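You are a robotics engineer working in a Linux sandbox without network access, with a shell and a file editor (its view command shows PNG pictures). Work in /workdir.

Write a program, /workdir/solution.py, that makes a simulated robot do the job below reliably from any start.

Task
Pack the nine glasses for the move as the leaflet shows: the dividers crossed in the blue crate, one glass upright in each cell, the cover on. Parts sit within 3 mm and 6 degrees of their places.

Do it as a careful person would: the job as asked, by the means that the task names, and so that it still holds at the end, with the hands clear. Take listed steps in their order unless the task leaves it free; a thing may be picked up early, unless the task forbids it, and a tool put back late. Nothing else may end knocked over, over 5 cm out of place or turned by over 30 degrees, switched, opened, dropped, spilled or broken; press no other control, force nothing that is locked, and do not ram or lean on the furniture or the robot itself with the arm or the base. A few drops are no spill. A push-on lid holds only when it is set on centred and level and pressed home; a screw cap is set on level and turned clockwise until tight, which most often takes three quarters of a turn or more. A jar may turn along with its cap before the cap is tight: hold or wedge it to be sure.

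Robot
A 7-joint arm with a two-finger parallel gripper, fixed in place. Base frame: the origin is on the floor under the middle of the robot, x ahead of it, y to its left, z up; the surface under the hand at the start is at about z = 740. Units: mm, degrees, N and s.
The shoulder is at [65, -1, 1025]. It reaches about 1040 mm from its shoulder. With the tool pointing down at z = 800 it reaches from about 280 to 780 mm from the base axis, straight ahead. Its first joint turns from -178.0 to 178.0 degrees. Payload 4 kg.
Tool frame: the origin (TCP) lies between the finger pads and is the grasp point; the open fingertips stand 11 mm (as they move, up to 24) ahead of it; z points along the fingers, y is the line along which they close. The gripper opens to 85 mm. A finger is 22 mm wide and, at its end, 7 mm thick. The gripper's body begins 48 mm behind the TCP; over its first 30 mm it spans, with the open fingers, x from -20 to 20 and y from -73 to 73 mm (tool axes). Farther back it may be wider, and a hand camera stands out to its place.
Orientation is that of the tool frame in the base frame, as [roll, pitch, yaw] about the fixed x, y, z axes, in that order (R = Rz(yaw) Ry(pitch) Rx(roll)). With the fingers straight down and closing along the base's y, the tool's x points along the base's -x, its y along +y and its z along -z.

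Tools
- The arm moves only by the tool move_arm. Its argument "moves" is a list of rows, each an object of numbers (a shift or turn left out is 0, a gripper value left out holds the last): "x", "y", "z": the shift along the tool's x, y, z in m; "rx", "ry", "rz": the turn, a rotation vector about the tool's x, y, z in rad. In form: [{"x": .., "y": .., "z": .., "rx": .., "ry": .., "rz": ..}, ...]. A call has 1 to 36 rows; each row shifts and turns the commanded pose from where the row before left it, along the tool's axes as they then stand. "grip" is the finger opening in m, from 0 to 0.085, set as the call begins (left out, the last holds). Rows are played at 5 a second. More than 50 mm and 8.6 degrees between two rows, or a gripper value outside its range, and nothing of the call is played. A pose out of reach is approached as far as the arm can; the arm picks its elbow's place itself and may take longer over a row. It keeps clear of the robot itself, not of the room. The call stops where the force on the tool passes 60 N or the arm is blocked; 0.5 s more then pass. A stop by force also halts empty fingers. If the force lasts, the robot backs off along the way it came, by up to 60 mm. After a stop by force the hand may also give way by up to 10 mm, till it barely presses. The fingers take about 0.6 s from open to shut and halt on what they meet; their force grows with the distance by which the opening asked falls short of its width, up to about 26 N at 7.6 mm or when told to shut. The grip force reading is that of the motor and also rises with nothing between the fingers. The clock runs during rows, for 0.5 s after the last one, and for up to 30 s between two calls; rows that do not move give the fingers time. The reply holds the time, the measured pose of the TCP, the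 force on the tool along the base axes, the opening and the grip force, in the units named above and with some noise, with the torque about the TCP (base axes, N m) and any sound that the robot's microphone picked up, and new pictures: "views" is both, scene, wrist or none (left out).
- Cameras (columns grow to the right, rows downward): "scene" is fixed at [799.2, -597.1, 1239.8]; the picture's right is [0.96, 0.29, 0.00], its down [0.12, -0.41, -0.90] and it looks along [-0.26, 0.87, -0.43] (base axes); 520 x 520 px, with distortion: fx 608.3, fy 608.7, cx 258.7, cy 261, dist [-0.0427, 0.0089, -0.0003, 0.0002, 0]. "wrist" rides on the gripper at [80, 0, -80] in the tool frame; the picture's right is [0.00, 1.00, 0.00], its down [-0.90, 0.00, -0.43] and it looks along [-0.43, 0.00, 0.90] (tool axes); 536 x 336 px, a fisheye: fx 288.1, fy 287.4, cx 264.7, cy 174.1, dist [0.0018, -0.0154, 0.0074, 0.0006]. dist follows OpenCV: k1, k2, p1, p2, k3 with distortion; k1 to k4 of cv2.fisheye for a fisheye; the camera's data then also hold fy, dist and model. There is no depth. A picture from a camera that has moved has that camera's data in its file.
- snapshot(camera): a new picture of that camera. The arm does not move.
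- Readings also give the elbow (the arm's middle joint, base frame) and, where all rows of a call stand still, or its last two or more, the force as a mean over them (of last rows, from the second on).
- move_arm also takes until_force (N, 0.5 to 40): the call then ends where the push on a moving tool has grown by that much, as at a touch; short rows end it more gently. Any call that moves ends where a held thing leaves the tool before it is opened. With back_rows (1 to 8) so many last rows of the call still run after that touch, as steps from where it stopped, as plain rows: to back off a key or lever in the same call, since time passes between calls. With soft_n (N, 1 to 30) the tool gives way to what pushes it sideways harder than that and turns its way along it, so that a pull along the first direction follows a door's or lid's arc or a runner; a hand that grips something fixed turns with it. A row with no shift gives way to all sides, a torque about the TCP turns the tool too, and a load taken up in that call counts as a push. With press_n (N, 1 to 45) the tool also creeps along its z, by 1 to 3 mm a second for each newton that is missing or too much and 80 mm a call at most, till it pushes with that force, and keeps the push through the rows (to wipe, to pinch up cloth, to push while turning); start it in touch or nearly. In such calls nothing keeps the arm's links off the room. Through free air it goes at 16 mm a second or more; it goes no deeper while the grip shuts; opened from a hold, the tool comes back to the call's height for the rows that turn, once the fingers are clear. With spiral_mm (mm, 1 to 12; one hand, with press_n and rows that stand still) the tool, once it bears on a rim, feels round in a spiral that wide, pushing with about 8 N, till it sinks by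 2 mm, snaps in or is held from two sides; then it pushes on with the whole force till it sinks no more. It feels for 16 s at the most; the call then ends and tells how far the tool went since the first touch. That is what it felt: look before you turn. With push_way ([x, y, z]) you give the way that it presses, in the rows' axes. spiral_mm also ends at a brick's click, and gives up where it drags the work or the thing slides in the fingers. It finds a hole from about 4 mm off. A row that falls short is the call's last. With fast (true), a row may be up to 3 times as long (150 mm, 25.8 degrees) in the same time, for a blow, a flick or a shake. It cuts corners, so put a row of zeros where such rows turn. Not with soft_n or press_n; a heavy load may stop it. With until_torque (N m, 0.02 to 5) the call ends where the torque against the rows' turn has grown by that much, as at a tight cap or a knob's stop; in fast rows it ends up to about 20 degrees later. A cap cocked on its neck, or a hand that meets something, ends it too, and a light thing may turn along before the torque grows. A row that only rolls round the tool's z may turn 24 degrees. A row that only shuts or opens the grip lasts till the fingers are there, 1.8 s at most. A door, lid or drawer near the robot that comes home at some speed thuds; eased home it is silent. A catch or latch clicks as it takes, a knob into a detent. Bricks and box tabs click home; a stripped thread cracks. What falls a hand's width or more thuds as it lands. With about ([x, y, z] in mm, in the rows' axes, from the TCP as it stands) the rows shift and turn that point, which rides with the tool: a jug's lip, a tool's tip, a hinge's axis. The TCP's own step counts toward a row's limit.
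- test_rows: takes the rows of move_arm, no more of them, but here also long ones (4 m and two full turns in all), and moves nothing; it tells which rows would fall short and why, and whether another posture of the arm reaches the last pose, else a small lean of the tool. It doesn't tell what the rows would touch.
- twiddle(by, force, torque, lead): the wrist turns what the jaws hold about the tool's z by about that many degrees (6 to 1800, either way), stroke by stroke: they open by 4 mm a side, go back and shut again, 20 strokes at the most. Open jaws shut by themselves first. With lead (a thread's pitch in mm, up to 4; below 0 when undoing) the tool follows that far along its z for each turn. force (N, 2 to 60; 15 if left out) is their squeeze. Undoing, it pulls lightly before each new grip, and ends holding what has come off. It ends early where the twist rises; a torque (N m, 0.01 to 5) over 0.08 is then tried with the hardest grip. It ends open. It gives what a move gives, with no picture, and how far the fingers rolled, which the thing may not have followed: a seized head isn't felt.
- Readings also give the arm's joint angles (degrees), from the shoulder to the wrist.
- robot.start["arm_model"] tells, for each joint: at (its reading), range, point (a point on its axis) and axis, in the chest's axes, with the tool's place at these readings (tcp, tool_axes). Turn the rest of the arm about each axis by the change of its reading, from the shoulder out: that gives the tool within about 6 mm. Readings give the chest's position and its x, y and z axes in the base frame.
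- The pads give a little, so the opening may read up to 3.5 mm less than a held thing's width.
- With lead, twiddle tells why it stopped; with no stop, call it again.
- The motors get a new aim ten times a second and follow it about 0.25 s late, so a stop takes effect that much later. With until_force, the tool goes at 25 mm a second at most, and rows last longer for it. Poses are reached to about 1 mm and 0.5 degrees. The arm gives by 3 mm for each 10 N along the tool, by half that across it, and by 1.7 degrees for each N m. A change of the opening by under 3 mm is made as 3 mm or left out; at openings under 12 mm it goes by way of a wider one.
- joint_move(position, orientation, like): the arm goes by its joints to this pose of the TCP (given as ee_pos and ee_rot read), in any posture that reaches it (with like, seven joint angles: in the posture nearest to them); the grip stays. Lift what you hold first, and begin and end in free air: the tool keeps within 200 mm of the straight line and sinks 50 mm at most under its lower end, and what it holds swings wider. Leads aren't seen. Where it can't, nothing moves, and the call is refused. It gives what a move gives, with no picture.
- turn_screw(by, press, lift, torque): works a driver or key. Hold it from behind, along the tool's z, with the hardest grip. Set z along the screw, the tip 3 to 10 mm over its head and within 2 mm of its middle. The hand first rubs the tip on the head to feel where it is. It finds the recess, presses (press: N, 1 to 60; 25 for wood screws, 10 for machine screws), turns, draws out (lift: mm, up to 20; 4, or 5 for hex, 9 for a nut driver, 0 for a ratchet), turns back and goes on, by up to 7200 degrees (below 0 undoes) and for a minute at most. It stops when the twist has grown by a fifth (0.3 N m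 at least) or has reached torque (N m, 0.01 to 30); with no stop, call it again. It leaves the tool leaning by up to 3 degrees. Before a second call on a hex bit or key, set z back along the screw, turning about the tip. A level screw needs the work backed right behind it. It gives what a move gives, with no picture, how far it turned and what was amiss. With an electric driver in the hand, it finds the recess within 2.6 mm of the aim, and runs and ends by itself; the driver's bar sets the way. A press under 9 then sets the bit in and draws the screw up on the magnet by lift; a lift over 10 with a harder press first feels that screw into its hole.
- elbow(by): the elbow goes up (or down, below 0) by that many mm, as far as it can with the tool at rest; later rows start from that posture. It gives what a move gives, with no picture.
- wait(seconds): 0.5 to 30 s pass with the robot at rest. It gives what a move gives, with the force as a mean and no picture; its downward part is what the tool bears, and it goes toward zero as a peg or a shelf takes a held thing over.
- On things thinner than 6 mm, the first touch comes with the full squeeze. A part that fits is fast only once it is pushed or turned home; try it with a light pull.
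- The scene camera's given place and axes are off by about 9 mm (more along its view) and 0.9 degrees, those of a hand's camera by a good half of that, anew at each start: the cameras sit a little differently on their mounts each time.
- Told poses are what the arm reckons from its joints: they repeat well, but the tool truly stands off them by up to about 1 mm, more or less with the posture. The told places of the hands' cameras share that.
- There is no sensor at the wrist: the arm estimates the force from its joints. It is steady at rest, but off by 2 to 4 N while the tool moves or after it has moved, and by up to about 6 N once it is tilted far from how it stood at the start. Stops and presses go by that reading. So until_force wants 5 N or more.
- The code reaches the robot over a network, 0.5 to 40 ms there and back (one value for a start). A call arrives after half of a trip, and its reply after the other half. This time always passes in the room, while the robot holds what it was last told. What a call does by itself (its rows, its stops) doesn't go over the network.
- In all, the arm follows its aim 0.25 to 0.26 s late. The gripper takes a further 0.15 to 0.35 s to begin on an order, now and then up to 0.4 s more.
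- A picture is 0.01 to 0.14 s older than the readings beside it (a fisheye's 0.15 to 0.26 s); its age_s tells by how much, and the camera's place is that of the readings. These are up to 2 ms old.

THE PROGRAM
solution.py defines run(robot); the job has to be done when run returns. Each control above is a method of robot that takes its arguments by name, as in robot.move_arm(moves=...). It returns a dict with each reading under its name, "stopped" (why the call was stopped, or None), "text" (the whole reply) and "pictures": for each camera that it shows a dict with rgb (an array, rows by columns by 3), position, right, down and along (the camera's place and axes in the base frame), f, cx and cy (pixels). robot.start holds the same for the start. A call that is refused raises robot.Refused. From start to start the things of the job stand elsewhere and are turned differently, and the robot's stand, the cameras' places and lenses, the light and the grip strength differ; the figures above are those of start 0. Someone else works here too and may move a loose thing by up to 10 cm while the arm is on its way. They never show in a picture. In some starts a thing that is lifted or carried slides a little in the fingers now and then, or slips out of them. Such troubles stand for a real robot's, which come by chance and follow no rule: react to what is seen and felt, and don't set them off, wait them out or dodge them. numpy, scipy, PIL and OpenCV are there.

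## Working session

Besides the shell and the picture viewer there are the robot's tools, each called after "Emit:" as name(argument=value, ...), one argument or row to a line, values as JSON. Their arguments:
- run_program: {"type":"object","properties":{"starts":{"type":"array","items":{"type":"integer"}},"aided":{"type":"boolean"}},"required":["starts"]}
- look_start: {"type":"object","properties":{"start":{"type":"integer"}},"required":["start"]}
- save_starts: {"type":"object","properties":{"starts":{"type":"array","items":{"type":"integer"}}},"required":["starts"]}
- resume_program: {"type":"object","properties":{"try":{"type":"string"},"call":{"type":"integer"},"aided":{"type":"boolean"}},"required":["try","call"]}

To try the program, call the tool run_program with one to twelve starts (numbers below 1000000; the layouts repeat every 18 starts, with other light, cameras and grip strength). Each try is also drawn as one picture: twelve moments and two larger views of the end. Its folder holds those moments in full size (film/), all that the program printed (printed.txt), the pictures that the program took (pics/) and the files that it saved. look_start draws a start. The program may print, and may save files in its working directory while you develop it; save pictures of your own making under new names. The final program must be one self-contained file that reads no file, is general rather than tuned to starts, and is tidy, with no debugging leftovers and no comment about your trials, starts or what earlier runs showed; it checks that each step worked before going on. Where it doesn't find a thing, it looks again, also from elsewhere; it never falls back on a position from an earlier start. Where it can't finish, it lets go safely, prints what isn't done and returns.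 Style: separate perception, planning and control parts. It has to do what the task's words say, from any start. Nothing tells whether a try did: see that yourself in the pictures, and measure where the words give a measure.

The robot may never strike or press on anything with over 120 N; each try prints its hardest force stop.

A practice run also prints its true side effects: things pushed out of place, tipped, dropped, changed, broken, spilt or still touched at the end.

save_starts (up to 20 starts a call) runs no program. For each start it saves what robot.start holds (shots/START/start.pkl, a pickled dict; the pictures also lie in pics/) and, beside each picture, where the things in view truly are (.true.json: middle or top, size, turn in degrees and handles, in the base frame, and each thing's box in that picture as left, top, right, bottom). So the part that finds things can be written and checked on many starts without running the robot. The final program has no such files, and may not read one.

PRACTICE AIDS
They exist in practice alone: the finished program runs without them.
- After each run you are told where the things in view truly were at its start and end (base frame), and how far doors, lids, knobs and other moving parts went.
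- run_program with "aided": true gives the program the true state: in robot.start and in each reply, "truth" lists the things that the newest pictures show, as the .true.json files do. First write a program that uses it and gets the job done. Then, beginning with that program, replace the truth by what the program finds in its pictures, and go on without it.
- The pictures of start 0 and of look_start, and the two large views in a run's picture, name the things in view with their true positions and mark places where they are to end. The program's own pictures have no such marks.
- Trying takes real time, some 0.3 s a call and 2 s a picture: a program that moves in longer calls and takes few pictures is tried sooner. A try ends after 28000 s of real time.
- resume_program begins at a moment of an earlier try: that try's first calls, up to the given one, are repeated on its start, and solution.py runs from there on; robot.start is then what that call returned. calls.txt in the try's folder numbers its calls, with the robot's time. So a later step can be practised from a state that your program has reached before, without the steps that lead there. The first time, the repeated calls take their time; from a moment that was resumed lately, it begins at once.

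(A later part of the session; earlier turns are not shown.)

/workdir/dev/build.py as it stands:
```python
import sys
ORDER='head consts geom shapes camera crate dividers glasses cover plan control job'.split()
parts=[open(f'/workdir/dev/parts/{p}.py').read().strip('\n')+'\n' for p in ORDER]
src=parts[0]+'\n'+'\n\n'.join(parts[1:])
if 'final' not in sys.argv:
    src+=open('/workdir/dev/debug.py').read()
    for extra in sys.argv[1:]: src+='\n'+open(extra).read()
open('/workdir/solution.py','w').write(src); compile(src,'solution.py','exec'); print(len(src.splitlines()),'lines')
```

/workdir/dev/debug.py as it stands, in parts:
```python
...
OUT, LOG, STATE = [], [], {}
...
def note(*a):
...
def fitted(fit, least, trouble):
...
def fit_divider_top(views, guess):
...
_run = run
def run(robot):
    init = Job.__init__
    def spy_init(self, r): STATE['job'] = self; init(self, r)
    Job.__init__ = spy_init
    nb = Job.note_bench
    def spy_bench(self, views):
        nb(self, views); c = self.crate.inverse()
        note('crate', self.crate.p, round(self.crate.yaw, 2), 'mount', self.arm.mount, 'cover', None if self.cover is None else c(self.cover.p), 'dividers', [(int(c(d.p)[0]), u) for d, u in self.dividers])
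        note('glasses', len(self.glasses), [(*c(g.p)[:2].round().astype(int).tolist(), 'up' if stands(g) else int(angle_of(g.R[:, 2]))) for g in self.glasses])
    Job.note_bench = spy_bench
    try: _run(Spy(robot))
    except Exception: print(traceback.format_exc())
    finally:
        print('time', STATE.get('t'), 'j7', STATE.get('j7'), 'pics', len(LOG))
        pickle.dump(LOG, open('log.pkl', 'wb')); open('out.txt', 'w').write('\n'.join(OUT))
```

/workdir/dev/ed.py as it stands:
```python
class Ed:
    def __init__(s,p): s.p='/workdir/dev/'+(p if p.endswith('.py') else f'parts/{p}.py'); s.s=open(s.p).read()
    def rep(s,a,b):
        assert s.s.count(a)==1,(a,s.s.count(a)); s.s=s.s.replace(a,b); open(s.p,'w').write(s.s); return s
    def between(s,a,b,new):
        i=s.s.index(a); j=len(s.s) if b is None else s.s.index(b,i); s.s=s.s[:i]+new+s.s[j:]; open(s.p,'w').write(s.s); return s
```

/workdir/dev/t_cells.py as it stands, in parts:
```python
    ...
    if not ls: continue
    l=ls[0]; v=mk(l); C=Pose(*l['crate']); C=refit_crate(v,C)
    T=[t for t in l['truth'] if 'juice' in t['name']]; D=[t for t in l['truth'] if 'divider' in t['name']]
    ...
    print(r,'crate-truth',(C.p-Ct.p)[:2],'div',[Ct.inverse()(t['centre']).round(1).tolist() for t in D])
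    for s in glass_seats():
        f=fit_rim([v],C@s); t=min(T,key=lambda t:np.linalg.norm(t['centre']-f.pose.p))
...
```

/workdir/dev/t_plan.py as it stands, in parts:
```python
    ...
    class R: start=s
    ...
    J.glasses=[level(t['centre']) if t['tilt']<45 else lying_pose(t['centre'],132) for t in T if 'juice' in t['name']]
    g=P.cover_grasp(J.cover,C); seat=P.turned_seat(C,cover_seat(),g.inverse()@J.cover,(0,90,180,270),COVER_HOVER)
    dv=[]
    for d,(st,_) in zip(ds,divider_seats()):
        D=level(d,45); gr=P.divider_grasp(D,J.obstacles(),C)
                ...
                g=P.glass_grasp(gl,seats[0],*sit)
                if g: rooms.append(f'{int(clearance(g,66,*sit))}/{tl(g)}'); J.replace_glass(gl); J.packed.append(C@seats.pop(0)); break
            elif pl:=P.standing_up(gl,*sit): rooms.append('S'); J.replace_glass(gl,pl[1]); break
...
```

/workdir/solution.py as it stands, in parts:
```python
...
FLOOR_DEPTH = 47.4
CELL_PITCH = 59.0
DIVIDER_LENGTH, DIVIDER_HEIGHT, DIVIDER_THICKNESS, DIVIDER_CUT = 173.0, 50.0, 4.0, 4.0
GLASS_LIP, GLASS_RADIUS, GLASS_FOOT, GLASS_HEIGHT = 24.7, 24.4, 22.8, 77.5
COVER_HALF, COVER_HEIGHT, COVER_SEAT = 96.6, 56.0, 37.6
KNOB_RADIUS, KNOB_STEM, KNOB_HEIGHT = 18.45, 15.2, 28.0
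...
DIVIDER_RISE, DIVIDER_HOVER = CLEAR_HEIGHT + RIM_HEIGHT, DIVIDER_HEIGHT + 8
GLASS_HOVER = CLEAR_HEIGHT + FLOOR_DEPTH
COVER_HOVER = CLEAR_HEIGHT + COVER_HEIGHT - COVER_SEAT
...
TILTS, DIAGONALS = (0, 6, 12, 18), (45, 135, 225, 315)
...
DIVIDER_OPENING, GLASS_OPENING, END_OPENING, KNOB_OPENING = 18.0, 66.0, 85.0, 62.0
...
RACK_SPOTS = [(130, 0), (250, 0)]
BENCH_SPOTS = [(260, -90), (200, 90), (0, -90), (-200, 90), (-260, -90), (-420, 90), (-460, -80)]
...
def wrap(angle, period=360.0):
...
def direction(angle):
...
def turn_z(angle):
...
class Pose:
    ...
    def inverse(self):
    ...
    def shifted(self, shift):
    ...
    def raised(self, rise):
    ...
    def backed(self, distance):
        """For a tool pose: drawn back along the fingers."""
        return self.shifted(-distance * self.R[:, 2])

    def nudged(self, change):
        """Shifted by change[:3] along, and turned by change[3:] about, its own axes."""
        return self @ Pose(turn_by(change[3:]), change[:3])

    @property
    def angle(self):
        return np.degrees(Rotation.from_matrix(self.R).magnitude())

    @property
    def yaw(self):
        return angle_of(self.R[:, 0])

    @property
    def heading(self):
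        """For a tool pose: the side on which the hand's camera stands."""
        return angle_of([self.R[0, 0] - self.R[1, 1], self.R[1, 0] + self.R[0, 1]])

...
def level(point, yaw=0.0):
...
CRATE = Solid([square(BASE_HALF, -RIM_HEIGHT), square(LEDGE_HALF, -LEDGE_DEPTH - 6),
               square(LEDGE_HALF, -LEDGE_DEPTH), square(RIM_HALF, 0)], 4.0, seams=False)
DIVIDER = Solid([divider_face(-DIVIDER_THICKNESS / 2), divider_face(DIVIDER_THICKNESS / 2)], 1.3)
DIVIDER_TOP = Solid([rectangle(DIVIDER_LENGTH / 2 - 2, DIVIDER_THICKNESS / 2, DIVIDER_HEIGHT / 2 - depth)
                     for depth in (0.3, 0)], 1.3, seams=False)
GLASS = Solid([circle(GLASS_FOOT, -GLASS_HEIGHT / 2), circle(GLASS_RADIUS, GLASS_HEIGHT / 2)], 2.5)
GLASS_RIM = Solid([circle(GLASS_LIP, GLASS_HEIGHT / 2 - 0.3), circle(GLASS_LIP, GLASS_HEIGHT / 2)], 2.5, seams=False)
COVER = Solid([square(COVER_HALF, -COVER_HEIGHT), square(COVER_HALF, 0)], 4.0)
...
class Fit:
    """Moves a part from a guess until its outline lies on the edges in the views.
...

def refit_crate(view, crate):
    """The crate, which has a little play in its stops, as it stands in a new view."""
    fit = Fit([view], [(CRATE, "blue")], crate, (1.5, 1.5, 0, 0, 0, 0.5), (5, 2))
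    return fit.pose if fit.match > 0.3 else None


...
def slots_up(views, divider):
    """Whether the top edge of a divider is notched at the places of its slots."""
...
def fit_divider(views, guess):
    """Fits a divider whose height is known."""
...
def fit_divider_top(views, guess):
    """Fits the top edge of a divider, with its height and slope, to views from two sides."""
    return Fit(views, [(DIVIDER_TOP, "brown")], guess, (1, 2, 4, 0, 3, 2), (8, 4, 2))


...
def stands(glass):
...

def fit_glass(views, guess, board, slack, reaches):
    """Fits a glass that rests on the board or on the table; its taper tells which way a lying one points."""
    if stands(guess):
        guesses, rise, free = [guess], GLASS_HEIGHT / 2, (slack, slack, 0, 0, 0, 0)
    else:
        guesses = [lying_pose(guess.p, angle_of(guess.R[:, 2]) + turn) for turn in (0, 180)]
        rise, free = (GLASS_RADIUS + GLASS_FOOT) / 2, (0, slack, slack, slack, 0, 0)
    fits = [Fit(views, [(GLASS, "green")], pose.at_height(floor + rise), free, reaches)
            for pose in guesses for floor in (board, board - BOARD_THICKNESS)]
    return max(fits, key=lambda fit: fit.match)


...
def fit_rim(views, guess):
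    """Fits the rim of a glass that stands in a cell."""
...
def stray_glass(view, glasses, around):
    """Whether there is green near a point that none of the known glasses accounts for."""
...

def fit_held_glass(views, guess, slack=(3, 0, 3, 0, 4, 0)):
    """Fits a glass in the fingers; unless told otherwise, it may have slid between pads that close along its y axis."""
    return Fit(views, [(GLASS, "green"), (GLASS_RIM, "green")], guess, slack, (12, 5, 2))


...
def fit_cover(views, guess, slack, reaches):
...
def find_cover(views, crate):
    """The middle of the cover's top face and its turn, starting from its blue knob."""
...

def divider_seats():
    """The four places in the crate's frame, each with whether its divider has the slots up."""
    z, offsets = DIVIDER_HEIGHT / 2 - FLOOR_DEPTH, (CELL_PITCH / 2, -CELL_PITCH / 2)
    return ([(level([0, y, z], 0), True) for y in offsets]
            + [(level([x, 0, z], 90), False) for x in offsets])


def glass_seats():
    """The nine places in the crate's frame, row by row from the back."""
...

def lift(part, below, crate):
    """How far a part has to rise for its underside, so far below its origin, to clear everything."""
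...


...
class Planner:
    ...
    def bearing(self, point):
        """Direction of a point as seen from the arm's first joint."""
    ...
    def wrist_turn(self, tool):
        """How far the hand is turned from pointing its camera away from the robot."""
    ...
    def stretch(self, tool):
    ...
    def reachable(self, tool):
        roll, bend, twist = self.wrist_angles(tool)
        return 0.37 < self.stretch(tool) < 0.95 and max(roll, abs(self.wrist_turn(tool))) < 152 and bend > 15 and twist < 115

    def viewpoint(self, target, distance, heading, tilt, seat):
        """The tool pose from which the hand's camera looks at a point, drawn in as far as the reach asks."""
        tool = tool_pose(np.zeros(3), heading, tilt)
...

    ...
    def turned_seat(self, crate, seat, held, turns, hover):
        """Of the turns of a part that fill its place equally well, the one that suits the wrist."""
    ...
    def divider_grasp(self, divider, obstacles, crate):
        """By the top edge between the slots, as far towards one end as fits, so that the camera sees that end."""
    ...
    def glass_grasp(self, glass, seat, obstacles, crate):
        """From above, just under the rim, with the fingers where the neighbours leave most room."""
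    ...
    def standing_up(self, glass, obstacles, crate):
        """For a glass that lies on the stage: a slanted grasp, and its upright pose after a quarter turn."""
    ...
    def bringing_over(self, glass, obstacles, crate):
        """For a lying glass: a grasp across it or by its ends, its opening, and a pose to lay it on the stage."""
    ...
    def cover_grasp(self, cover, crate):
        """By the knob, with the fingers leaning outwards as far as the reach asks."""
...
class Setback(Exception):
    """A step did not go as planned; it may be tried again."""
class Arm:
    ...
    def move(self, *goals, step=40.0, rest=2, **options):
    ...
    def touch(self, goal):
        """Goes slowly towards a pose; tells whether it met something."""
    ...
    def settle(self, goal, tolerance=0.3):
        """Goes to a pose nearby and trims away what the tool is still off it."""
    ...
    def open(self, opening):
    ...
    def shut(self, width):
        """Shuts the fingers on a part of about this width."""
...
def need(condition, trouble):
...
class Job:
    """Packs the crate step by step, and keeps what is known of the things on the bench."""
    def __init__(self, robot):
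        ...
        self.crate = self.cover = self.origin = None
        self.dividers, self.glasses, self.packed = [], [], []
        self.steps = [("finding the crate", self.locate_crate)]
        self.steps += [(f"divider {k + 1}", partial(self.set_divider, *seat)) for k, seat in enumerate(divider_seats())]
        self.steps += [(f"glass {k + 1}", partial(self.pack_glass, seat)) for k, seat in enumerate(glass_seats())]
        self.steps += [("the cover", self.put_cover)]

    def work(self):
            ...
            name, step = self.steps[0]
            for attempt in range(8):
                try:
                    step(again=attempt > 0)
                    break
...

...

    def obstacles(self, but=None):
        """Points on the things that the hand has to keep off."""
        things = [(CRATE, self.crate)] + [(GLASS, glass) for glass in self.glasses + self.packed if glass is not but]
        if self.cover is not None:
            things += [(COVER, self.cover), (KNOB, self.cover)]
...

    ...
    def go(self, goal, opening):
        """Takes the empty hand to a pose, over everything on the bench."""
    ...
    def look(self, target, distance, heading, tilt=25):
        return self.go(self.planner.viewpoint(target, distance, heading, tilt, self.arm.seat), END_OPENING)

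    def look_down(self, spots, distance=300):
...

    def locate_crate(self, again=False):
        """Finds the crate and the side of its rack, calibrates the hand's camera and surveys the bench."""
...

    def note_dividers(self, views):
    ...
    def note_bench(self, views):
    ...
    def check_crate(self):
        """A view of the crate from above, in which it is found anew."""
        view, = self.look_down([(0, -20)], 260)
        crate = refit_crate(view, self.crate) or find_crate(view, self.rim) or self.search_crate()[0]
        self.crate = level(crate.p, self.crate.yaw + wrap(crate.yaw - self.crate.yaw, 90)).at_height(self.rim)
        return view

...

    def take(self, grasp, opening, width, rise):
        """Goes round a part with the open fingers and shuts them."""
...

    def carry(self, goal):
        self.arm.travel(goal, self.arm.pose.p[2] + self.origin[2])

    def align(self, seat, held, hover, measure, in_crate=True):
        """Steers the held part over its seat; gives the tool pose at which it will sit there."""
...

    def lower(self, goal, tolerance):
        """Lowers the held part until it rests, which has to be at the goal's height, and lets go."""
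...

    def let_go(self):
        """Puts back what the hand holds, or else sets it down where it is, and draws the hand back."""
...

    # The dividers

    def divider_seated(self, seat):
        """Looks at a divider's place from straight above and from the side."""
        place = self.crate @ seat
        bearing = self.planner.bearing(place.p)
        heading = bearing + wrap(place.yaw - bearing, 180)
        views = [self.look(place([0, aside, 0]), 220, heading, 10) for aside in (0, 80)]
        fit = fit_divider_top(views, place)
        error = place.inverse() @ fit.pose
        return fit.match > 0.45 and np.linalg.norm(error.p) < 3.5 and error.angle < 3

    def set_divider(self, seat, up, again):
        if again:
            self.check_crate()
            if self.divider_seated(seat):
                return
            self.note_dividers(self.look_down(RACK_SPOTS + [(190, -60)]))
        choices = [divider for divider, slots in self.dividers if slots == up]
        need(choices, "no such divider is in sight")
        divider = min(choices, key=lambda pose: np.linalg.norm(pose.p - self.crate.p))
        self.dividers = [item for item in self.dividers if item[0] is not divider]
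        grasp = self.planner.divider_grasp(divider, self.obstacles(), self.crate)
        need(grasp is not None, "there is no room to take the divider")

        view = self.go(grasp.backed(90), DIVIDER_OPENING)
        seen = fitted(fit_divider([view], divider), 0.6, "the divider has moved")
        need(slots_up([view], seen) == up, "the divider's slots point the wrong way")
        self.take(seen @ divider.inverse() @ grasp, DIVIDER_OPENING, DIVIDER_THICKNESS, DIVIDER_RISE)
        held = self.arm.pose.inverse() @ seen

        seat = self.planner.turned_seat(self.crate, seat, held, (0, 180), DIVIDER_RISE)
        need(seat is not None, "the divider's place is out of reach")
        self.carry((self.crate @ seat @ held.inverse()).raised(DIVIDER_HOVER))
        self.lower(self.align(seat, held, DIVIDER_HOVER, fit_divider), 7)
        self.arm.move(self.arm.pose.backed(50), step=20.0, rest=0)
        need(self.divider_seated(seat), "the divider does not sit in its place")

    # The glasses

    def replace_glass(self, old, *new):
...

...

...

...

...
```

```bash
cd /workdir/dev; cp -r parts parts_008; cat > e1.py <<'EOF'
from ed import Ed
Ed('shapes').rep('''DIVIDER_HEIGHT / 2 - depth)
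                     for depth in (0.3, 0)]''','''DIVIDER_HEIGHT / 2 - depth)
                     for depth in (2.3, 2)]''')
Ed('dividers').rep('guess, (1, 2, 4, 0, 3, 2), (8, 4, 2))','guess, (0, 2, 4, 0, 3, 2), (8, 4, 2))')
Ed('crate').between('def refit_crate',None,'''def refit_crate(views, crate, least=0.3):
    """The crate, which has a little play in its stops, as it stands in new views."""
    fit = Fit(views, [(CRATE, "blue")], crate, (1.5, 1.5, 0, 0, 0, 0.5), (5, 2))
    return fit.pose if fit.match > least else None
''')
g=Ed('glasses')
g.rep('''def fit_glass(views, guess, board, slack, reaches):
    """Fits a glass that rests on the board or on the table; its taper tells which way a lying one points."""''',
'''def fit_glass(views, guess, board, slack, reaches, trust=0.0):
    """Fits a glass that rests on the board or on the table.

    Its taper tells which way a lying one points; the guess is overruled only by a match that is better by trust.
    """''')
g.rep('return max(fits, key=lambda fit: fit.match)','return max(fits, key=lambda fit: fit.match + trust * (fit.pose.R[:, 2] @ guess.R[:, 2] > 0))')
Ed('plan').rep('''        return 0.37 < self.stretch(tool) < 0.95 and max(roll, abs(self.wrist_turn(tool))) < 152 and bend > 15 and twist < 115
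''','''        wrist_free = abs(self.wrist_turn(tool)) < 152 and roll < 170 and bend > 15 and twist < 115
        return wrist_free and 0.37 < self.stretch(tool) < 0.95
''').rep('''    def viewpoint(self''','''    def outwards(self, point, angle, period):
        """Of the headings that differ from an angle by whole periods, the one that points most away from the robot."""
        return self.bearing(point) + wrap(angle - self.bearing(point), period)

    def viewpoint(self''')
j=Ed('job')
j.rep('''        self.dividers, self.glasses, self.packed = [], [], []
''','''        self.dividers, self.glasses, self.packed = [], [], {}
        self.attempt = 0
''')
j.rep('''partial(self.pack_glass, seat)) for k, seat in enumerate(glass_seats())]
        self.steps += [("the cover", self.put_cover)]''','''partial(self.pack_glass, k)) for k in range(len(GLASS_SEATS))]
        self.steps += [("checking the cells", self.check_cells), ("the cover", self.put_cover)]''')
j.rep('enumerate(divider_seats())','enumerate(DIVIDER_SEATS)')
j.rep('''            for attempt in range(8):
                try:
                    step(again=attempt > 0)''','''            for self.attempt in range(10):
                try:
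                    step()''')
j.rep('''        things = [(CRATE, self.crate)] + [(GLASS, glass) for glass in self.glasses + self.packed if glass is not but]
''','''        things = [(CRATE, self.crate)] + [(GLASS, glass) for glass in self.all_glasses if glass is not but]
''')
j.rep('''    def obstacles(self''','''    @property
    def all_glasses(self):
        return self.glasses + list(self.packed.values())

    def obstacles(self''')
j.rep('''        return self.go(self.planner.viewpoint(target, distance, heading, tilt, self.arm.seat), END_OPENING)
''','''        """A view of a point; each new attempt at a step takes it from a little elsewhere."""
        aside = 10 * min(self.attempt, 3) * direction(140 * self.attempt)
        return self.go(self.planner.viewpoint(target + aside, distance, heading, tilt, self.arm.seat), END_OPENING)
''')
j.rep('def locate_crate(self, again=False):','def locate_crate(self):')
j.rep('refit_crate(view, self.crate) or find_crate','refit_crate([view], self.crate) or find_crate')
j.between('    def take(self','    def carry','''    def take(self, grasp, opening, width, rise, part, measure):
        """Goes round a part with the open fingers, makes sure that it is still there and shuts them."""
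        self.origin = grasp, opening, rise
        self.arm.settle(grasp.backed(min(np.linalg.norm(grasp.p - self.arm.pose.p), 50)), 0.6)
        need(not self.arm.touch(grasp), "the fingers met something on their way to the part")
        seen = fitted(measure([self.arm.view()], part), 0.2, "the part is not between the fingers")
        need(np.linalg.norm(seen.p - part.p) < 6, "the part has moved")
        self.arm.shut(width)

''')
j.rep('crate = refit_crate(view, self.crate)\n','crate = refit_crate([view], self.crate)\n')
j.between('    def lower(self','    def let_go','''    def lower(self, goal, slide):
        """Lowers the held part until it rests, and lets go; it may have slid down in the fingers by up to slide."""
        self.arm.touch(goal.raised(-6))
        if self.arm.pose.p[2] - goal.p[2] > 3:
            self.arm.move(self.arm.pose.raised(4))
            self.arm.touch(goal.raised(-6))
        need(self.arm.pose.p[2] - goal.p[2] < slide, "the part does not go all the way down")
        self.arm.open(self.origin[1])

''')
j.between('    # The dividers','def run(robot)','''    # The dividers

    def divider_in(self, seat):
        """The divider in or near a place, seen from straight above and from the side, and whether it sits there."""
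        place = self.crate @ seat
        heading = self.planner.outwards(place.p, place.yaw, 180)
        fit = fit_divider_top([self.look(place([0, aside, 0]), 220, heading, 10) for aside in (0, 80)], place)
        if fit.match < 0.45:
            return None, False
        error = place.inverse() @ fit.pose
        return level(fit.pose.p, fit.pose.yaw), np.linalg.norm(error.p) < 3 and error.angle < 3

    def next_divider(self, up):
        if self.attempt:
            self.note_dividers(self.look_down(RACK_SPOTS + [(190, -60)]))
        choices = [divider for divider, slots in self.dividers if slots == up]
        need(choices, "no such divider is in sight")
        divider = min(choices, key=lambda pose: np.linalg.norm(pose.p - self.crate.p))
        self.dividers = [item for item in self.dividers if item[0] is not divider]
        return divider

    def set_divider(self, seat, up):
        divider = None
        if self.attempt:
            self.check_crate()
            divider, seated = self.divider_in(seat)
            if seated:
                return
        divider = divider or self.next_divider(up)
        grasp = self.planner.divider_grasp(divider, self.obstacles(), self.crate)
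        need(grasp is not None, "there is no room to take the divider")

        view = self.go(grasp.backed(90), DIVIDER_OPENING)
        seen = fitted(fit_divider([view], divider), 0.6, "the divider has moved")
        need(slots_up([view], seen) == up, "the divider's slots point the wrong way")
        self.take(seen @ divider.inverse() @ grasp, DIVIDER_OPENING, DIVIDER_THICKNESS, DIVIDER_RISE, seen, fit_divider)
        held = self.arm.pose.inverse() @ seen

        seat = self.planner.turned_seat(self.crate, seat, held, (0, 180), DIVIDER_RISE)
        need(seat is not None, "the divider's place is out of reach")
        self.carry((self.crate @ seat @ held.inverse()).raised(DIVIDER_HOVER))
        self.lower(self.align(seat, held, DIVIDER_HOVER, fit_divider), 14)
        self.arm.move(self.arm.pose.backed(50), step=20.0, rest=0)
        need(self.divider_in(seat)[1], "the divider does not sit in its place")

    # The glasses

    def replace_glass(self, old, *new):
        self.glasses = [glass for glass in self.glasses if glass is not old] + list(new)

    def close_in(self, glass, grasp, opening, back):
        """Goes to just before a grasp and finds the glass there; gives None if it lies the other way round."""
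        view = self.go(grasp.backed(back), opening)
        fit = fit_glass([view], glass, self.board, 6, (12, 5, 2), trust=0.12)
        seen = fitted(fit, 0.55 if stands(glass) else 0.4, "the glass has moved")
        self.replace_glass(glass, seen)
        need(not stray_glass(view, self.all_glasses, seen.p), "another glass has come near")
        return seen if seen.R[:, 2] @ glass.R[:, 2] > 0 else None

    def pack_glass(self, cell):
        if self.attempt:
            view = self.check_crate()
            self.note_bench([view] + self.look_down(BENCH_SPOTS))
            if fit_rim([view], self.crate @ GLASS_SEATS[cell]).match > 0.6:
                return self.centre_glass(view, cell)
        for _ in range(6):
            if self.advance_glass(cell):
                return
        raise Setback("the glass does not come to stand")

    def advance_glass(self, cell):
        """Packs a standing glass, or else brings a lying one a step on; tells whether the cell is filled."""
        for glass in sorted(self.glasses, key=lambda pose: (not stands(pose), np.linalg.norm(pose.p - self.crate.p))):
            around = self.obstacles(but=glass), self.crate
            if stands(glass):
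                if grasp := self.planner.glass_grasp(glass, GLASS_SEATS[cell], *around):
                    self.insert_glass(glass, grasp, cell)
                    return True
            elif plan := self.planner.standing_up(glass, *around):
                return self.stand_up(glass, *plan)
            elif plan := self.planner.bringing_over(glass, *around):
                return self.bring_over(glass, *plan)
        raise Setback("no glass that can be taken is in sight")

    def take_glass(self, glass, grasp, opening, width, rise):
        self.take(grasp, opening, width, rise, glass, partial(fit_resting_glass, slack=3))

    def hold_glass(self, guess):
        """Where a glass that still rests on the bench sits in the fingers that have shut on it."""
        view = self.arm.view()
        return view.tool.inverse() @ fitted(fit_resting_glass([view], guess, 3), 0.25, "the glass is not between the fingers")

    def insert_glass(self, glass, grasp, cell):
        seen = self.close_in(glass, grasp, GLASS_OPENING, 50)
        rise = lift(seen, GLASS_HEIGHT / 2, self.crate)
        self.take_glass(seen, grasp.shifted(seen.p - glass.p), GLASS_OPENING, 2 * GLASS_RADIUS, rise)
        held = self.hold_glass(level(seen.p, grasp.heading))
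        self.replace_glass(seen)

        seat = self.planner.turned_seat(self.crate, GLASS_SEATS[cell], held, DIAGONALS, GLASS_HOVER)
        need(seat is not None, "the cell is out of reach")
        self.carry((self.crate @ seat @ held.inverse()).raised(GLASS_HOVER))
        self.lower(self.align(seat, held, GLASS_HOVER, fit_held_glass), 15)
        self.arm.move(self.arm.pose.backed(75), rest=3)
        self.centre_glass(self.arm.view(), cell)

    def note_cell(self, views, cell):
        """Finds the glass in a cell; gives the shift that would take it to the middle."""
        self.packed.pop(cell, None)
        place = self.crate @ GLASS_SEATS[cell]
        self.packed[cell] = fitted(fit_rim(views, place), 0.5, "no glass stands in the cell")
        return place.p - self.packed[cell].p

    def centre_glass(self, view, cell):
        """Checks a glass in its cell, and sets it nearer to the middle if it is off."""
        for tolerance in (1.5, 1.5, 2.0, np.inf):
            self.crate = refit_crate([view], self.crate) or self.crate
            shift = self.note_cell([view], cell)
            if np.linalg.norm(shift) < tolerance:
                return
            self.shift_glass(cell, shift)
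            view = self.go(self.arm.pose.backed(75), GLASS_OPENING)

    def shift_glass(self, cell, shift):
        glass = self.packed[cell]
        grasp = self.planner.glass_grasp(glass, GLASS_SEATS[cell], self.obstacles(but=glass), self.crate)
        need(grasp is not None, "there is no room to take the glass again")
        self.go(grasp.backed(50), GLASS_OPENING)
        self.take_glass(glass, grasp, GLASS_OPENING, 2 * GLASS_RADIUS, 10)
        self.arm.move(grasp.raised(5), step=10.0)
        self.arm.settle(grasp.shifted(shift).raised(5))
        self.lower(grasp.shifted(shift), 15)
        self.arm.move(self.arm.pose.backed(40), step=20.0, rest=0)

    def bring_over(self, glass, grasp, opening, place):
        """Lays a lying glass on the free stage beside the crate, with its mouth towards the crate."""
        seen = self.close_in(glass, grasp, opening, 70)
        if seen is not None:
            width = GLASS_HEIGHT if opening == END_OPENING else GLASS_RADIUS + GLASS_FOOT
            self.take_glass(seen, seen @ glass.inverse() @ grasp, opening, width, lift(seen, GLASS_RADIUS, self.crate))
            goal = place @ glass.inverse() @ grasp
            self.carry(goal.raised(20))
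            self.lower(goal, 15)
            self.arm.move(self.arm.pose.backed(50), step=20.0)
            self.replace_glass(seen, place)

    def stand_up(self, glass, grasp, upright):
        """Takes a lying glass aslant, turns it by a quarter turn and stands it where it lay."""
        seen = self.close_in(glass, grasp, GLASS_OPENING, 60)
        if seen is not None:
            self.take_glass(seen, seen @ glass.inverse() @ grasp, GLASS_OPENING, GLASS_RADIUS + GLASS_FOOT, 45)
            held = self.hold_glass(seen)
            self.carry((upright @ held.inverse()).raised(15))
            self.lower(self.align(self.crate.inverse() @ upright, held, 15, fit_held_glass, in_crate=False), 15)
            self.arm.move(self.arm.pose.backed(60), step=20.0)
            self.replace_glass(seen, upright)

    def check_cells(self):
        """Looks at the filled crate from both sides; packs a cell that is empty and centres a glass that is off."""
        views = [self.check_crate()] if self.attempt else []
        views += [self.look(self.crate.p, 230, self.planner.bearing(self.crate.p) + turn) for turn in (-90, 90)]
        self.crate = refit_crate(views, self.crate) or self.crate
        for cell, seat in enumerate(GLASS_SEATS):
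            if self.attempt and fit_rim(views, self.crate @ seat).match < 0.4:
                self.pack_glass(cell)
            elif np.linalg.norm(shift := self.note_cell(views, cell)) > 2:
                self.shift_glass(cell, shift)
                self.centre_glass(self.go(self.arm.pose.backed(35), GLASS_OPENING), cell)

    # The cover

    def cover_offset(self):
        """Looks across the crate from two corners; tells how the cover sits off its place, or None if it is not there."""
        heading = self.planner.outwards(self.crate.p, self.crate.yaw + 45, 90)
        views = [self.look(self.crate.p, 300, heading + turn, -10) for turn in (-90, 90)]
        self.crate = refit_crate(views, self.crate, 0.15) or self.crate
        fit = fit_cover(views, self.crate @ COVER_PLACE, (3, 3, 3, 2, 2, 3), (10, 5, 2))
        if fit.match < 0.5:
            return None
        self.cover = fit.pose
        return (self.crate @ COVER_PLACE).inverse() @ fit.pose

    def search_cover(self):
        near = (300, -60) if self.cover is None else self.crate.inverse()(self.cover.p)[:2]
        self.cover = (find_cover(self.look_down([np.add(near, shift) for shift in ((-70, 0), (70, 0))]), self.crate)
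                      or find_cover(self.look_down(BENCH_SPOTS + RACK_SPOTS), self.crate))
        need(self.cover is not None, "the cover is not in sight")

    def take_cover(self):
        """Takes the cover by its knob; gives how it sits in the hand and how it lay where it was thought to be."""
        grasp = self.planner.cover_grasp(self.cover, self.crate)
        need(grasp is not None, "the cover is out of reach")
        view = self.go(grasp.backed(45), KNOB_OPENING)
        seen = fitted(fit_cover([view], self.cover, (6, 6, 2, 1, 1, 5), (12, 5, 2)), 0.5, "the cover has moved")
        rise = lift(seen, COVER_HEIGHT, self.crate)
        self.take(seen @ self.cover.inverse() @ grasp, KNOB_OPENING, 2 * KNOB_RADIUS, rise, seen, fit_held_cover)
        return self.arm.pose.inverse() @ seen

    def put_cover(self):
        offset = self.cover_offset() if self.attempt else None
        if offset is None or offset.p[2] > 6:
            if self.attempt or self.cover is None:
                self.search_cover()
            held = self.take_cover()
            seat = self.planner.turned_seat(self.crate, COVER_PLACE, held, (0, 90, 180, 270), COVER_HOVER)
            need(seat is not None, "the cover's place is out of reach")
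            self.carry((self.crate @ seat @ held.inverse()).raised(COVER_HOVER))
            self.lower(self.align(seat, held, COVER_HOVER, fit_held_cover, in_crate=False), 10)
            self.arm.move(self.arm.pose.backed(60), step=20.0)
            offset = self.cover_offset()
        for tolerance in (1.5, 1.8, 2.2):
            need(offset is not None and offset.p[2] < 3, "the cover does not sit on the crate")
            if np.linalg.norm(offset.p[:2]) < tolerance and offset.angle < 3:
                return
            self.shift_cover(self.crate @ COVER_PLACE @ self.cover.inverse())
            offset = self.cover_offset()
        need(offset is not None and np.linalg.norm(offset.p) < 3, "the cover does not sit on the crate")

    def shift_cover(self, change):
        """Lifts the cover off its ledge and sets it down again, moved by a small change."""
        self.take_cover()
        grasp = self.origin[0]
        self.arm.move(grasp.raised(6), step=10.0)
        self.arm.settle((change @ grasp).raised(6))
        self.lower(change @ grasp, 10)
        self.arm.move(self.arm.pose.backed(60), step=20.0)


''')
g.between('def fit_held_glass',None,'''def fit_resting_glass(views, guess, slack):
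    """Fits a glass that rests at a known height, close before the hand."""
    free = (slack, slack, 0, 0, 0, 0) if stands(guess) else (0, slack, slack, 2, 0, 0)
    return Fit(views, [(GLASS, "green"), (GLASS_RIM, "green")], guess, free, (12, 5, 2))


def fit_held_glass(views, guess):
    """Fits a glass that may have slid between pads that close along its y axis."""
    return Fit(views, [(GLASS, "green"), (GLASS_RIM, "green")], guess, (3, 0, 3, 0, 4, 0), (12, 5, 2))
''')
Ed('plan').between('def divider_seats','def lift(','''# The places in the crate's frame. Each divider's place tells whether its slots point up; the cells go row by row.
DIVIDER_SEATS = [(level([0, 0, DIVIDER_HEIGHT / 2 - FLOOR_DEPTH], yaw) @ level([0, side * CELL_PITCH / 2, 0]), yaw == 0)
                 for yaw in (0, -90) for side in (1, -1)]
GLASS_SEATS = [level([i * GLASS_PITCH, j * GLASS_PITCH, GLASS_HEIGHT / 2 - FLOOR_DEPTH])
               for j in (1, 0, -1) for i in (-1, 0, 1)]
COVER_PLACE = level([0, 0, COVER_SEAT])


''')
Ed('consts').rep('CELL_PITCH = 59.0','CELL_PITCH, GLASS_PITCH = 59.0, 59.3')
EOF
python e1.py; sed -i 's/cover_seat()/COVER_PLACE/; s/divider_seats()/DIVIDER_SEATS/; s/glass_seats()/list(GLASS_SEATS)/; s/J.packed.append(C@seats.pop(0))/J.packed[len(seats)]=C@seats.pop(0)/' t_plan.py t_cells.py; sed -i 's/refit_crate(v,C)/refit_crate([v],C)/' t_cells.py
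cat >> debug.py <<'EOF'
_off = Job.cover_offset
def spy_offset(self):
    o = _off(self); T = {t['name']: np.array(t['centre']) for t in STATE['truth']}
    tr = turn_z(-self.crate.yaw) @ (T['crate cover'] - T['glass crate']) if 'crate cover' in T and 'glass crate' in T else None
    note('  COVER', None if o is None else (o.p, round(o.angle, 1)), 'truth', tr); return o
Job.cover_offset = spy_offset
_cell = Job.note_cell
def spy_cell(self, views, cell):
    s = _cell(self, views, cell); T = [np.array(t['centre']) for t in STATE['truth'] if t['name'] == 'glass crate']
    G = [np.array(t['centre']) for t in STATE['truth'] if 'juice' in t['name']]
    if T and G:
        w = level(T[0], self.crate.yaw)(GLASS_SEATS[cell].p); e = (min(G, key=lambda g: np.linalg.norm((g - w)[:2])) - w)[:2]
        note(f'  CELL {cell} views {len(views)} seen {-s[:2]} {np.linalg.norm(s):.1f} true {e} {np.linalg.norm(e):.1f}')
    return s
Job.note_cell = spy_cell
EOF
python build.py && python t_plan.py 2 9 11; python -m pyflakes ../solution.py 2>&1 | head
```

```text
1405 lines
2 C [509. 205.] n 9 covertilt 5 True div [(0, 794, True), (0, 794, True), (0, 794, True), (0, 794, True)] 
     16/0 14/0 56/0 22/0 25/0 75/0 B85/0 turn 147 to [-260.    0.] -45 S 114/0 B62/0 turn -120 to [-260.    0.] -45 S 114/0 B62/0 turn -131 to [-260.    0.] -45 S 114/0  t 12.7
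9 C [545. 170.] n 9 covertilt 25 True div [(0, 794, True), (0, 794, True), (0, 794, True), (0, 794, True)] 
     28/0 42/0 37/0 27/0 16/0 43/0 113/0 89/0 B62/0 turn -129 to [-260.    0.] -45 S 114/0  t 9.1
11 C [580. 276.] n 9 covertilt 25 True div [(0, 794, True), (0, 794, True), (6, 794, True), (12, 794, True)] 
     45/0 22/0 17/6 13/0 27/0 24/0 72/0 74/0 B62/0 turn -127 to [-260.    0.] -45 S 114/0  t 9.4
python3.13: No module named pyflakes
```

```bash
cd /workdir/dev; python - <<'EOF'
from ed import Ed
j=Ed('job')
j.rep('''            self.shift_glass(cell, shift)
            view = self.go(self.arm.pose.backed(75), GLASS_OPENING)

    def shift_glass(self, cell, shift):
''','''            view = self.shift_glass(cell, shift)

    def shift_glass(self, cell, shift):
        """Lifts a glass off the floor of its cell and sets it down again; gives a view of it there."""
''')
j.rep('''        self.lower(grasp.shifted(shift), 15)
        self.arm.move(self.arm.pose.backed(40), step=20.0, rest=0)
''','''        self.lower(grasp.shifted(shift), 15)
        self.arm.move(self.arm.pose.backed(75), rest=3)
        return self.arm.view()
''')
j.rep('''                self.shift_glass(cell, shift)
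                self.centre_glass(self.go(self.arm.pose.backed(35), GLASS_OPENING), cell)
''','''                self.centre_glass(self.shift_glass(cell, shift), cell)
''')
EOF
python build.py
```

```text
1405 lines
```

Emit:
run_program(
  starts=[3,5,6,8,9,10],
  aided=true,
)

```text
start 3: the program ran to its end; ended at 616 s after 439 calls; force stops 0; side effects: none; picture: runs/009_start3/film.png
truly, at the start (base frame, mm): card divider middle [646.0, 69.0, 777.0], turned 45.0 degrees; card divider middle [667.0, 47.0, 777.0], turned 45.0 degrees; card divider middle [689.0, 25.0, 777.0], turned 45.0 degrees; card divider middle [711.0, 3.0, 777.0], turned 45.0 degrees; juice glass middle [238.0, 323.0, 791.0], turned -152.0 degrees; juice glass middle [282.0, 407.0, 791.0], turned -135.0 degrees; juice glass middle [345.0, 444.0, 791.0], turned -45.0 degrees; juice glass middle [286.0, 266.0, 791.0], turned -45.0 degrees; juice glass middle [345.0, 325.0, 791.0], turned -45.0 degrees; juice glass middle [404.0, 385.0, 791.0], turned -45.0 degrees; juice glass middle [489.0, 18.0, 791.0], turned 60.0 degrees; juice glass middle [396.0, 250.0, 791.0], turned 143.0 degrees; juice glass middle [464.0, 325.0, 791.0], turned -45.0 degrees; crate cover middle [811.0, -135.0, 794.0], turned -176.0 degrees
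truly, at the end (base frame, mm): crate cover middle [544.0, 169.0, 828.0], turned -135.0 degrees; glass crate middle [544.0, 170.0, 779.0], turned -45.0 degrees; black work board middle [569.0, 145.0, 754.0], turned -45.0 degrees; leaflet middle [753.0, 441.0, 873.0], turned -45.0 degrees
The crate is packed.
time 616.0 j7 121.9 pics 102

start 5: the program ran to its end; ended at 624 s after 425 calls; force stops 0; side effects: none; picture: runs/009_start5/film.png
truly, at the start (base frame, mm): card divider middle [504.0, 210.0, 777.0], turned 45.0 degrees; card divider middle [526.0, 188.0, 777.0], turned 45.0 degrees; card divider middle [548.0, 166.0, 777.0], turned 45.0 degrees; card divider middle [570.0, 144.0, 777.0], turned 45.0 degrees; juice glass middle [62.0, 464.0, 791.0], turned 146.0 degrees; juice glass middle [122.0, 548.0, 791.0], turned -128.0 degrees; juice glass middle [204.0, 586.0, 791.0], turned -45.0 degrees; juice glass middle [134.0, 382.0, 791.0], turned -55.0 degrees; juice glass middle [195.0, 448.0, 791.0], turned -81.0 degrees; juice glass middle [263.0, 526.0, 791.0], turned -45.0 degrees; juice glass middle [215.0, 262.0, 791.0], turned 92.0 degrees; juice glass middle [281.0, 199.0, 791.0], turned -134.0 degrees; juice glass middle [322.0, 467.0, 791.0], turned -45.0 degrees; crate cover middle [684.0, 36.0, 794.0], turned 73.0 degrees; glass crate middle [403.0, 311.0, 779.0], turned -45.0 degrees; black work board middle [428.0, 286.0, 754.0], turned -45.0 degrees
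truly, at the end (base frame, mm): crate cover middle [402.0, 311.0, 828.0], turned 135.0 degrees; glass crate middle [402.0, 311.0, 779.0], turned -45.0 degrees; black work board middle [428.0, 286.0, 754.0], turned -45.0 degrees; leaflet middle [605.0, 586.0, 873.0], turned -44.0 degrees
divider 2: no such divider is in sight
glass 8: the glass has moved
The crate is packed.
time 623.9 j7 140.8 pics 114

start 6: the program ran to its end; ended at 793 s after 520 calls; force stops 0; side effects: none; picture: runs/009_start6/film.png
truly, at the start (base frame, mm): card divider middle [610.0, 175.0, 777.0], turned 45.0 degrees; card divider middle [632.0, 153.0, 777.0], turned 45.0 degrees; card divider middle [654.0, 131.0, 777.0], turned 45.0 degrees; card divider middle [676.0, 109.0, 777.0], turned 45.0 degrees; juice glass middle [158.0, 474.0, 791.0], turned 165.0 degrees; juice glass middle [250.0, 491.0, 791.0], turned -45.0 degrees; juice glass middle [310.0, 550.0, 791.0], turned -45.0 degrees; juice glass middle [209.0, 397.0, 791.0], turned 170.0 degrees; juice glass middle [310.0, 431.0, 791.0], turned -45.0 degrees; juice glass middle [369.0, 491.0, 791.0], turned -45.0 degrees; juice glass middle [355.0, 347.0, 791.0], turned -100.0 degrees; juice glass middle [191.0, 629.0, 764.0], turned -141.0 degrees; juice glass middle [428.0, 431.0, 791.0], turned -45.0 degrees; crate cover middle [764.0, -48.0, 794.0], turned 80.0 degrees; glass crate middle [509.0, 276.0, 779.0], turned -45.0 degrees
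truly, at the end (base frame, mm): crate cover middle [508.0, 275.0, 828.0], turned 135.0 degrees; glass crate middle [509.0, 275.0, 779.0], turned -45.0 degrees; black work board middle [534.0, 251.0, 754.0], turned -45.0 degrees; leaflet middle [763.0, 461.0, 873.0], turned -48.0 degrees
glass 2: the part slipped out of the fingers
glass 9: the part is not between the fingers
checking the cells: the part is not between the fingers
checking the cells: the part is not between the fingers
checking the cells: the part is not between the fingers
The crate is packed.
time 793.3 j7 135.7 pics 139

start 8: the program ran to its end; ended at 871 s after 561 calls; force stops 0; side effects: none; picture: runs/009_start8/film.png
truly, at the start (base frame, mm): card divider middle [610.0, 104.0, 777.0], turned 45.0 degrees; card divider middle [632.0, 82.0, 777.0], turned 45.0 degrees; card divider middle [654.0, 60.0, 777.0], turned 45.0 degrees; card divider middle [676.0, 38.0, 777.0], turned 45.0 degrees; juice glass middle [127.0, 371.0, 791.0], turned 126.0 degrees; juice glass middle [250.0, 420.0, 791.0], turned -45.0 degrees; juice glass middle [315.0, 563.0, 791.0], turned 35.0 degrees; juice glass middle [239.0, 283.0, 791.0], turned -117.0 degrees; juice glass middle [317.0, 372.0, 791.0], turned 56.0 degrees; juice glass middle [369.0, 420.0, 791.0], turned -45.0 degrees; juice glass middle [391.0, 301.0, 791.0], turned 43.0 degrees; juice glass middle [436.0, 42.0, 791.0], turned 3.0 degrees; crate cover middle [762.0, -145.0, 794.0], turned -9.0 degrees
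truly, at the end (base frame, mm): card divider middle [530.0, 226.0, 782.0], turned -45.0 degrees; card divider middle [487.0, 184.0, 782.0], turned -45.0 degrees; card divider middle [529.0, 183.0, 782.0], turned 45.0 degrees; card divider middle [487.0, 225.0, 782.0], turned 45.0 degrees; juice glass middle [467.0, 162.0, 796.0], turned 45.0 degrees; juice glass middle [549.0, 164.0, 796.0], turned -112.0 degrees; juice glass middle [424.0, 205.0, 796.0], turned -32.0 degrees; juice glass middle [507.0, 205.0, 796.0], turned -177.0 degrees; juice glass middle [592.0, 204.0, 796.0], turned 3.0 degrees; juice glass middle [466.0, 246.0, 796.0], turned -98.0 degrees; juice glass middle [192.0, 564.0, 764.0], turned 45.0 degrees; juice glass middle [551.0, 247.0, 796.0], turned -8.0 degrees; juice glass middle [507.0, 289.0, 796.0], turned -5.0 degrees; crate cover middle [762.0, -145.0, 794.0], turned -9.0 degrees
glass 1: the glass has moved
glass 9: the part is not between the fingers
glass 9: the part is not between the fingers
glass 9: the part is not between the fingers
glass 9: the part is not between the fingers
glass 9: the part is not between the fingers
glass 9: the part is not between the fingers
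glass 9: the part is not between the fingers
glass 9: the part is not between the fingers
glass 9: the part is not between the fingers
glass 9: the part is not between the fingers
Not done: glass 9, checking the cells, the cover
time 871.0 j7 140.1 pics 181

start 9: the program ran to its end; ended at 935 s after 594 calls; force stops 0; side effects: none; picture: runs/009_start9/film.png
truly, at the start (base frame, mm): card divider middle [646.0, 69.0, 777.0], turned 45.0 degrees; card divider middle [667.0, 47.0, 777.0], turned 45.0 degrees; card divider middle [689.0, 25.0, 777.0], turned 45.0 degrees; card divider middle [711.0, 3.0, 777.0], turned 45.0 degrees; juice glass middle [223.0, 296.0, 791.0], turned 74.0 degrees; juice glass middle [286.0, 385.0, 791.0], turned -45.0 degrees; juice glass middle [345.0, 444.0, 791.0], turned -45.0 degrees; juice glass middle [299.0, 233.0, 791.0], turned 95.0 degrees; juice glass middle [380.0, 304.0, 791.0], turned 156.0 degrees; juice glass middle [404.0, 385.0, 791.0], turned -45.0 degrees; juice glass middle [128.0, 433.0, 764.0], turned 12.0 degrees; juice glass middle [361.0, 131.0, 791.0], turned -70.0 degrees; juice glass middle [609.0, 303.0, 791.0], turned 139.0 degrees; crate cover middle [836.0, -82.0, 794.0], turned 123.0 degrees; black work board middle [569.0, 145.0, 754.0], turned -45.0 degrees; glass crate middle [544.0, 170.0, 779.0], turned -45.0 degrees
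truly, at the end (base frame, mm): crate cover middle [544.0, 170.0, 828.0], turned 135.0 degrees; glass crate middle [544.0, 170.0, 779.0], turned -45.0 degrees; black work board middle [569.0, 145.0, 754.0], turned -45.0 degrees; leaflet middle [807.0, 371.0, 873.0], turned -37.0 degrees
glass 9: the part is not between the fingers
glass 9: the glass has moved
glass 9: the part is not between the fingers
glass 9: the part is not between the fingers
glass 9: the glass has moved
glass 9: the part is not between the fingers
glass 9: the part is not between the fingers
glass 9: the part is not between the fingers
The crate is packed.
time 934.5 j7 158.9 pics 179

start 10: the program ran to its end; ended at 537 s after 360 calls; force stops 0; side effects: none; picture: runs/009_start10/film.png
truly, at the start (base frame, mm): card divider middle [610.0, 104.0, 777.0], turned 45.0 degrees; card divider middle [632.0, 82.0, 777.0], turned 45.0 degrees; card divider middle [654.0, 60.0, 777.0], turned 45.0 degrees; card divider middle [676.0, 38.0, 777.0], turned 45.0 degrees; juice glass middle [180.0, 376.0, 791.0], turned 49.0 degrees; juice glass middle [224.0, 438.0, 791.0], turned 3.0 degrees; juice glass middle [310.0, 479.0, 791.0], turned -45.0 degrees; juice glass middle [250.0, 301.0, 791.0], turned -45.0 degrees; juice glass middle [310.0, 361.0, 791.0], turned -45.0 degrees; juice glass middle [369.0, 420.0, 791.0], turned -45.0 degrees; juice glass middle [282.0, 213.0, 791.0], turned -22.0 degrees; juice glass middle [369.0, 301.0, 791.0], turned -45.0 degrees; juice glass middle [429.0, 361.0, 791.0], turned -45.0 degrees; crate cover middle [776.0, -73.0, 794.0], turned 63.0 degrees; glass crate middle [509.0, 205.0, 779.0], turned -45.0 degrees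; black work board middle [534.0, 180.0, 754.0], turned -45.0 degrees
truly, at the end (base frame, mm): crate cover middle [509.0, 206.0, 828.0], turned 135.0 degrees; glass crate middle [509.0, 205.0, 779.0], turned -45.0 degrees; black work board middle [534.0, 180.0, 754.0], turned -45.0 degrees; leaflet middle [766.0, 404.0, 873.0], turned -43.0 degrees
The crate is packed.
time 537.1 j7 122.2 pics 90
```

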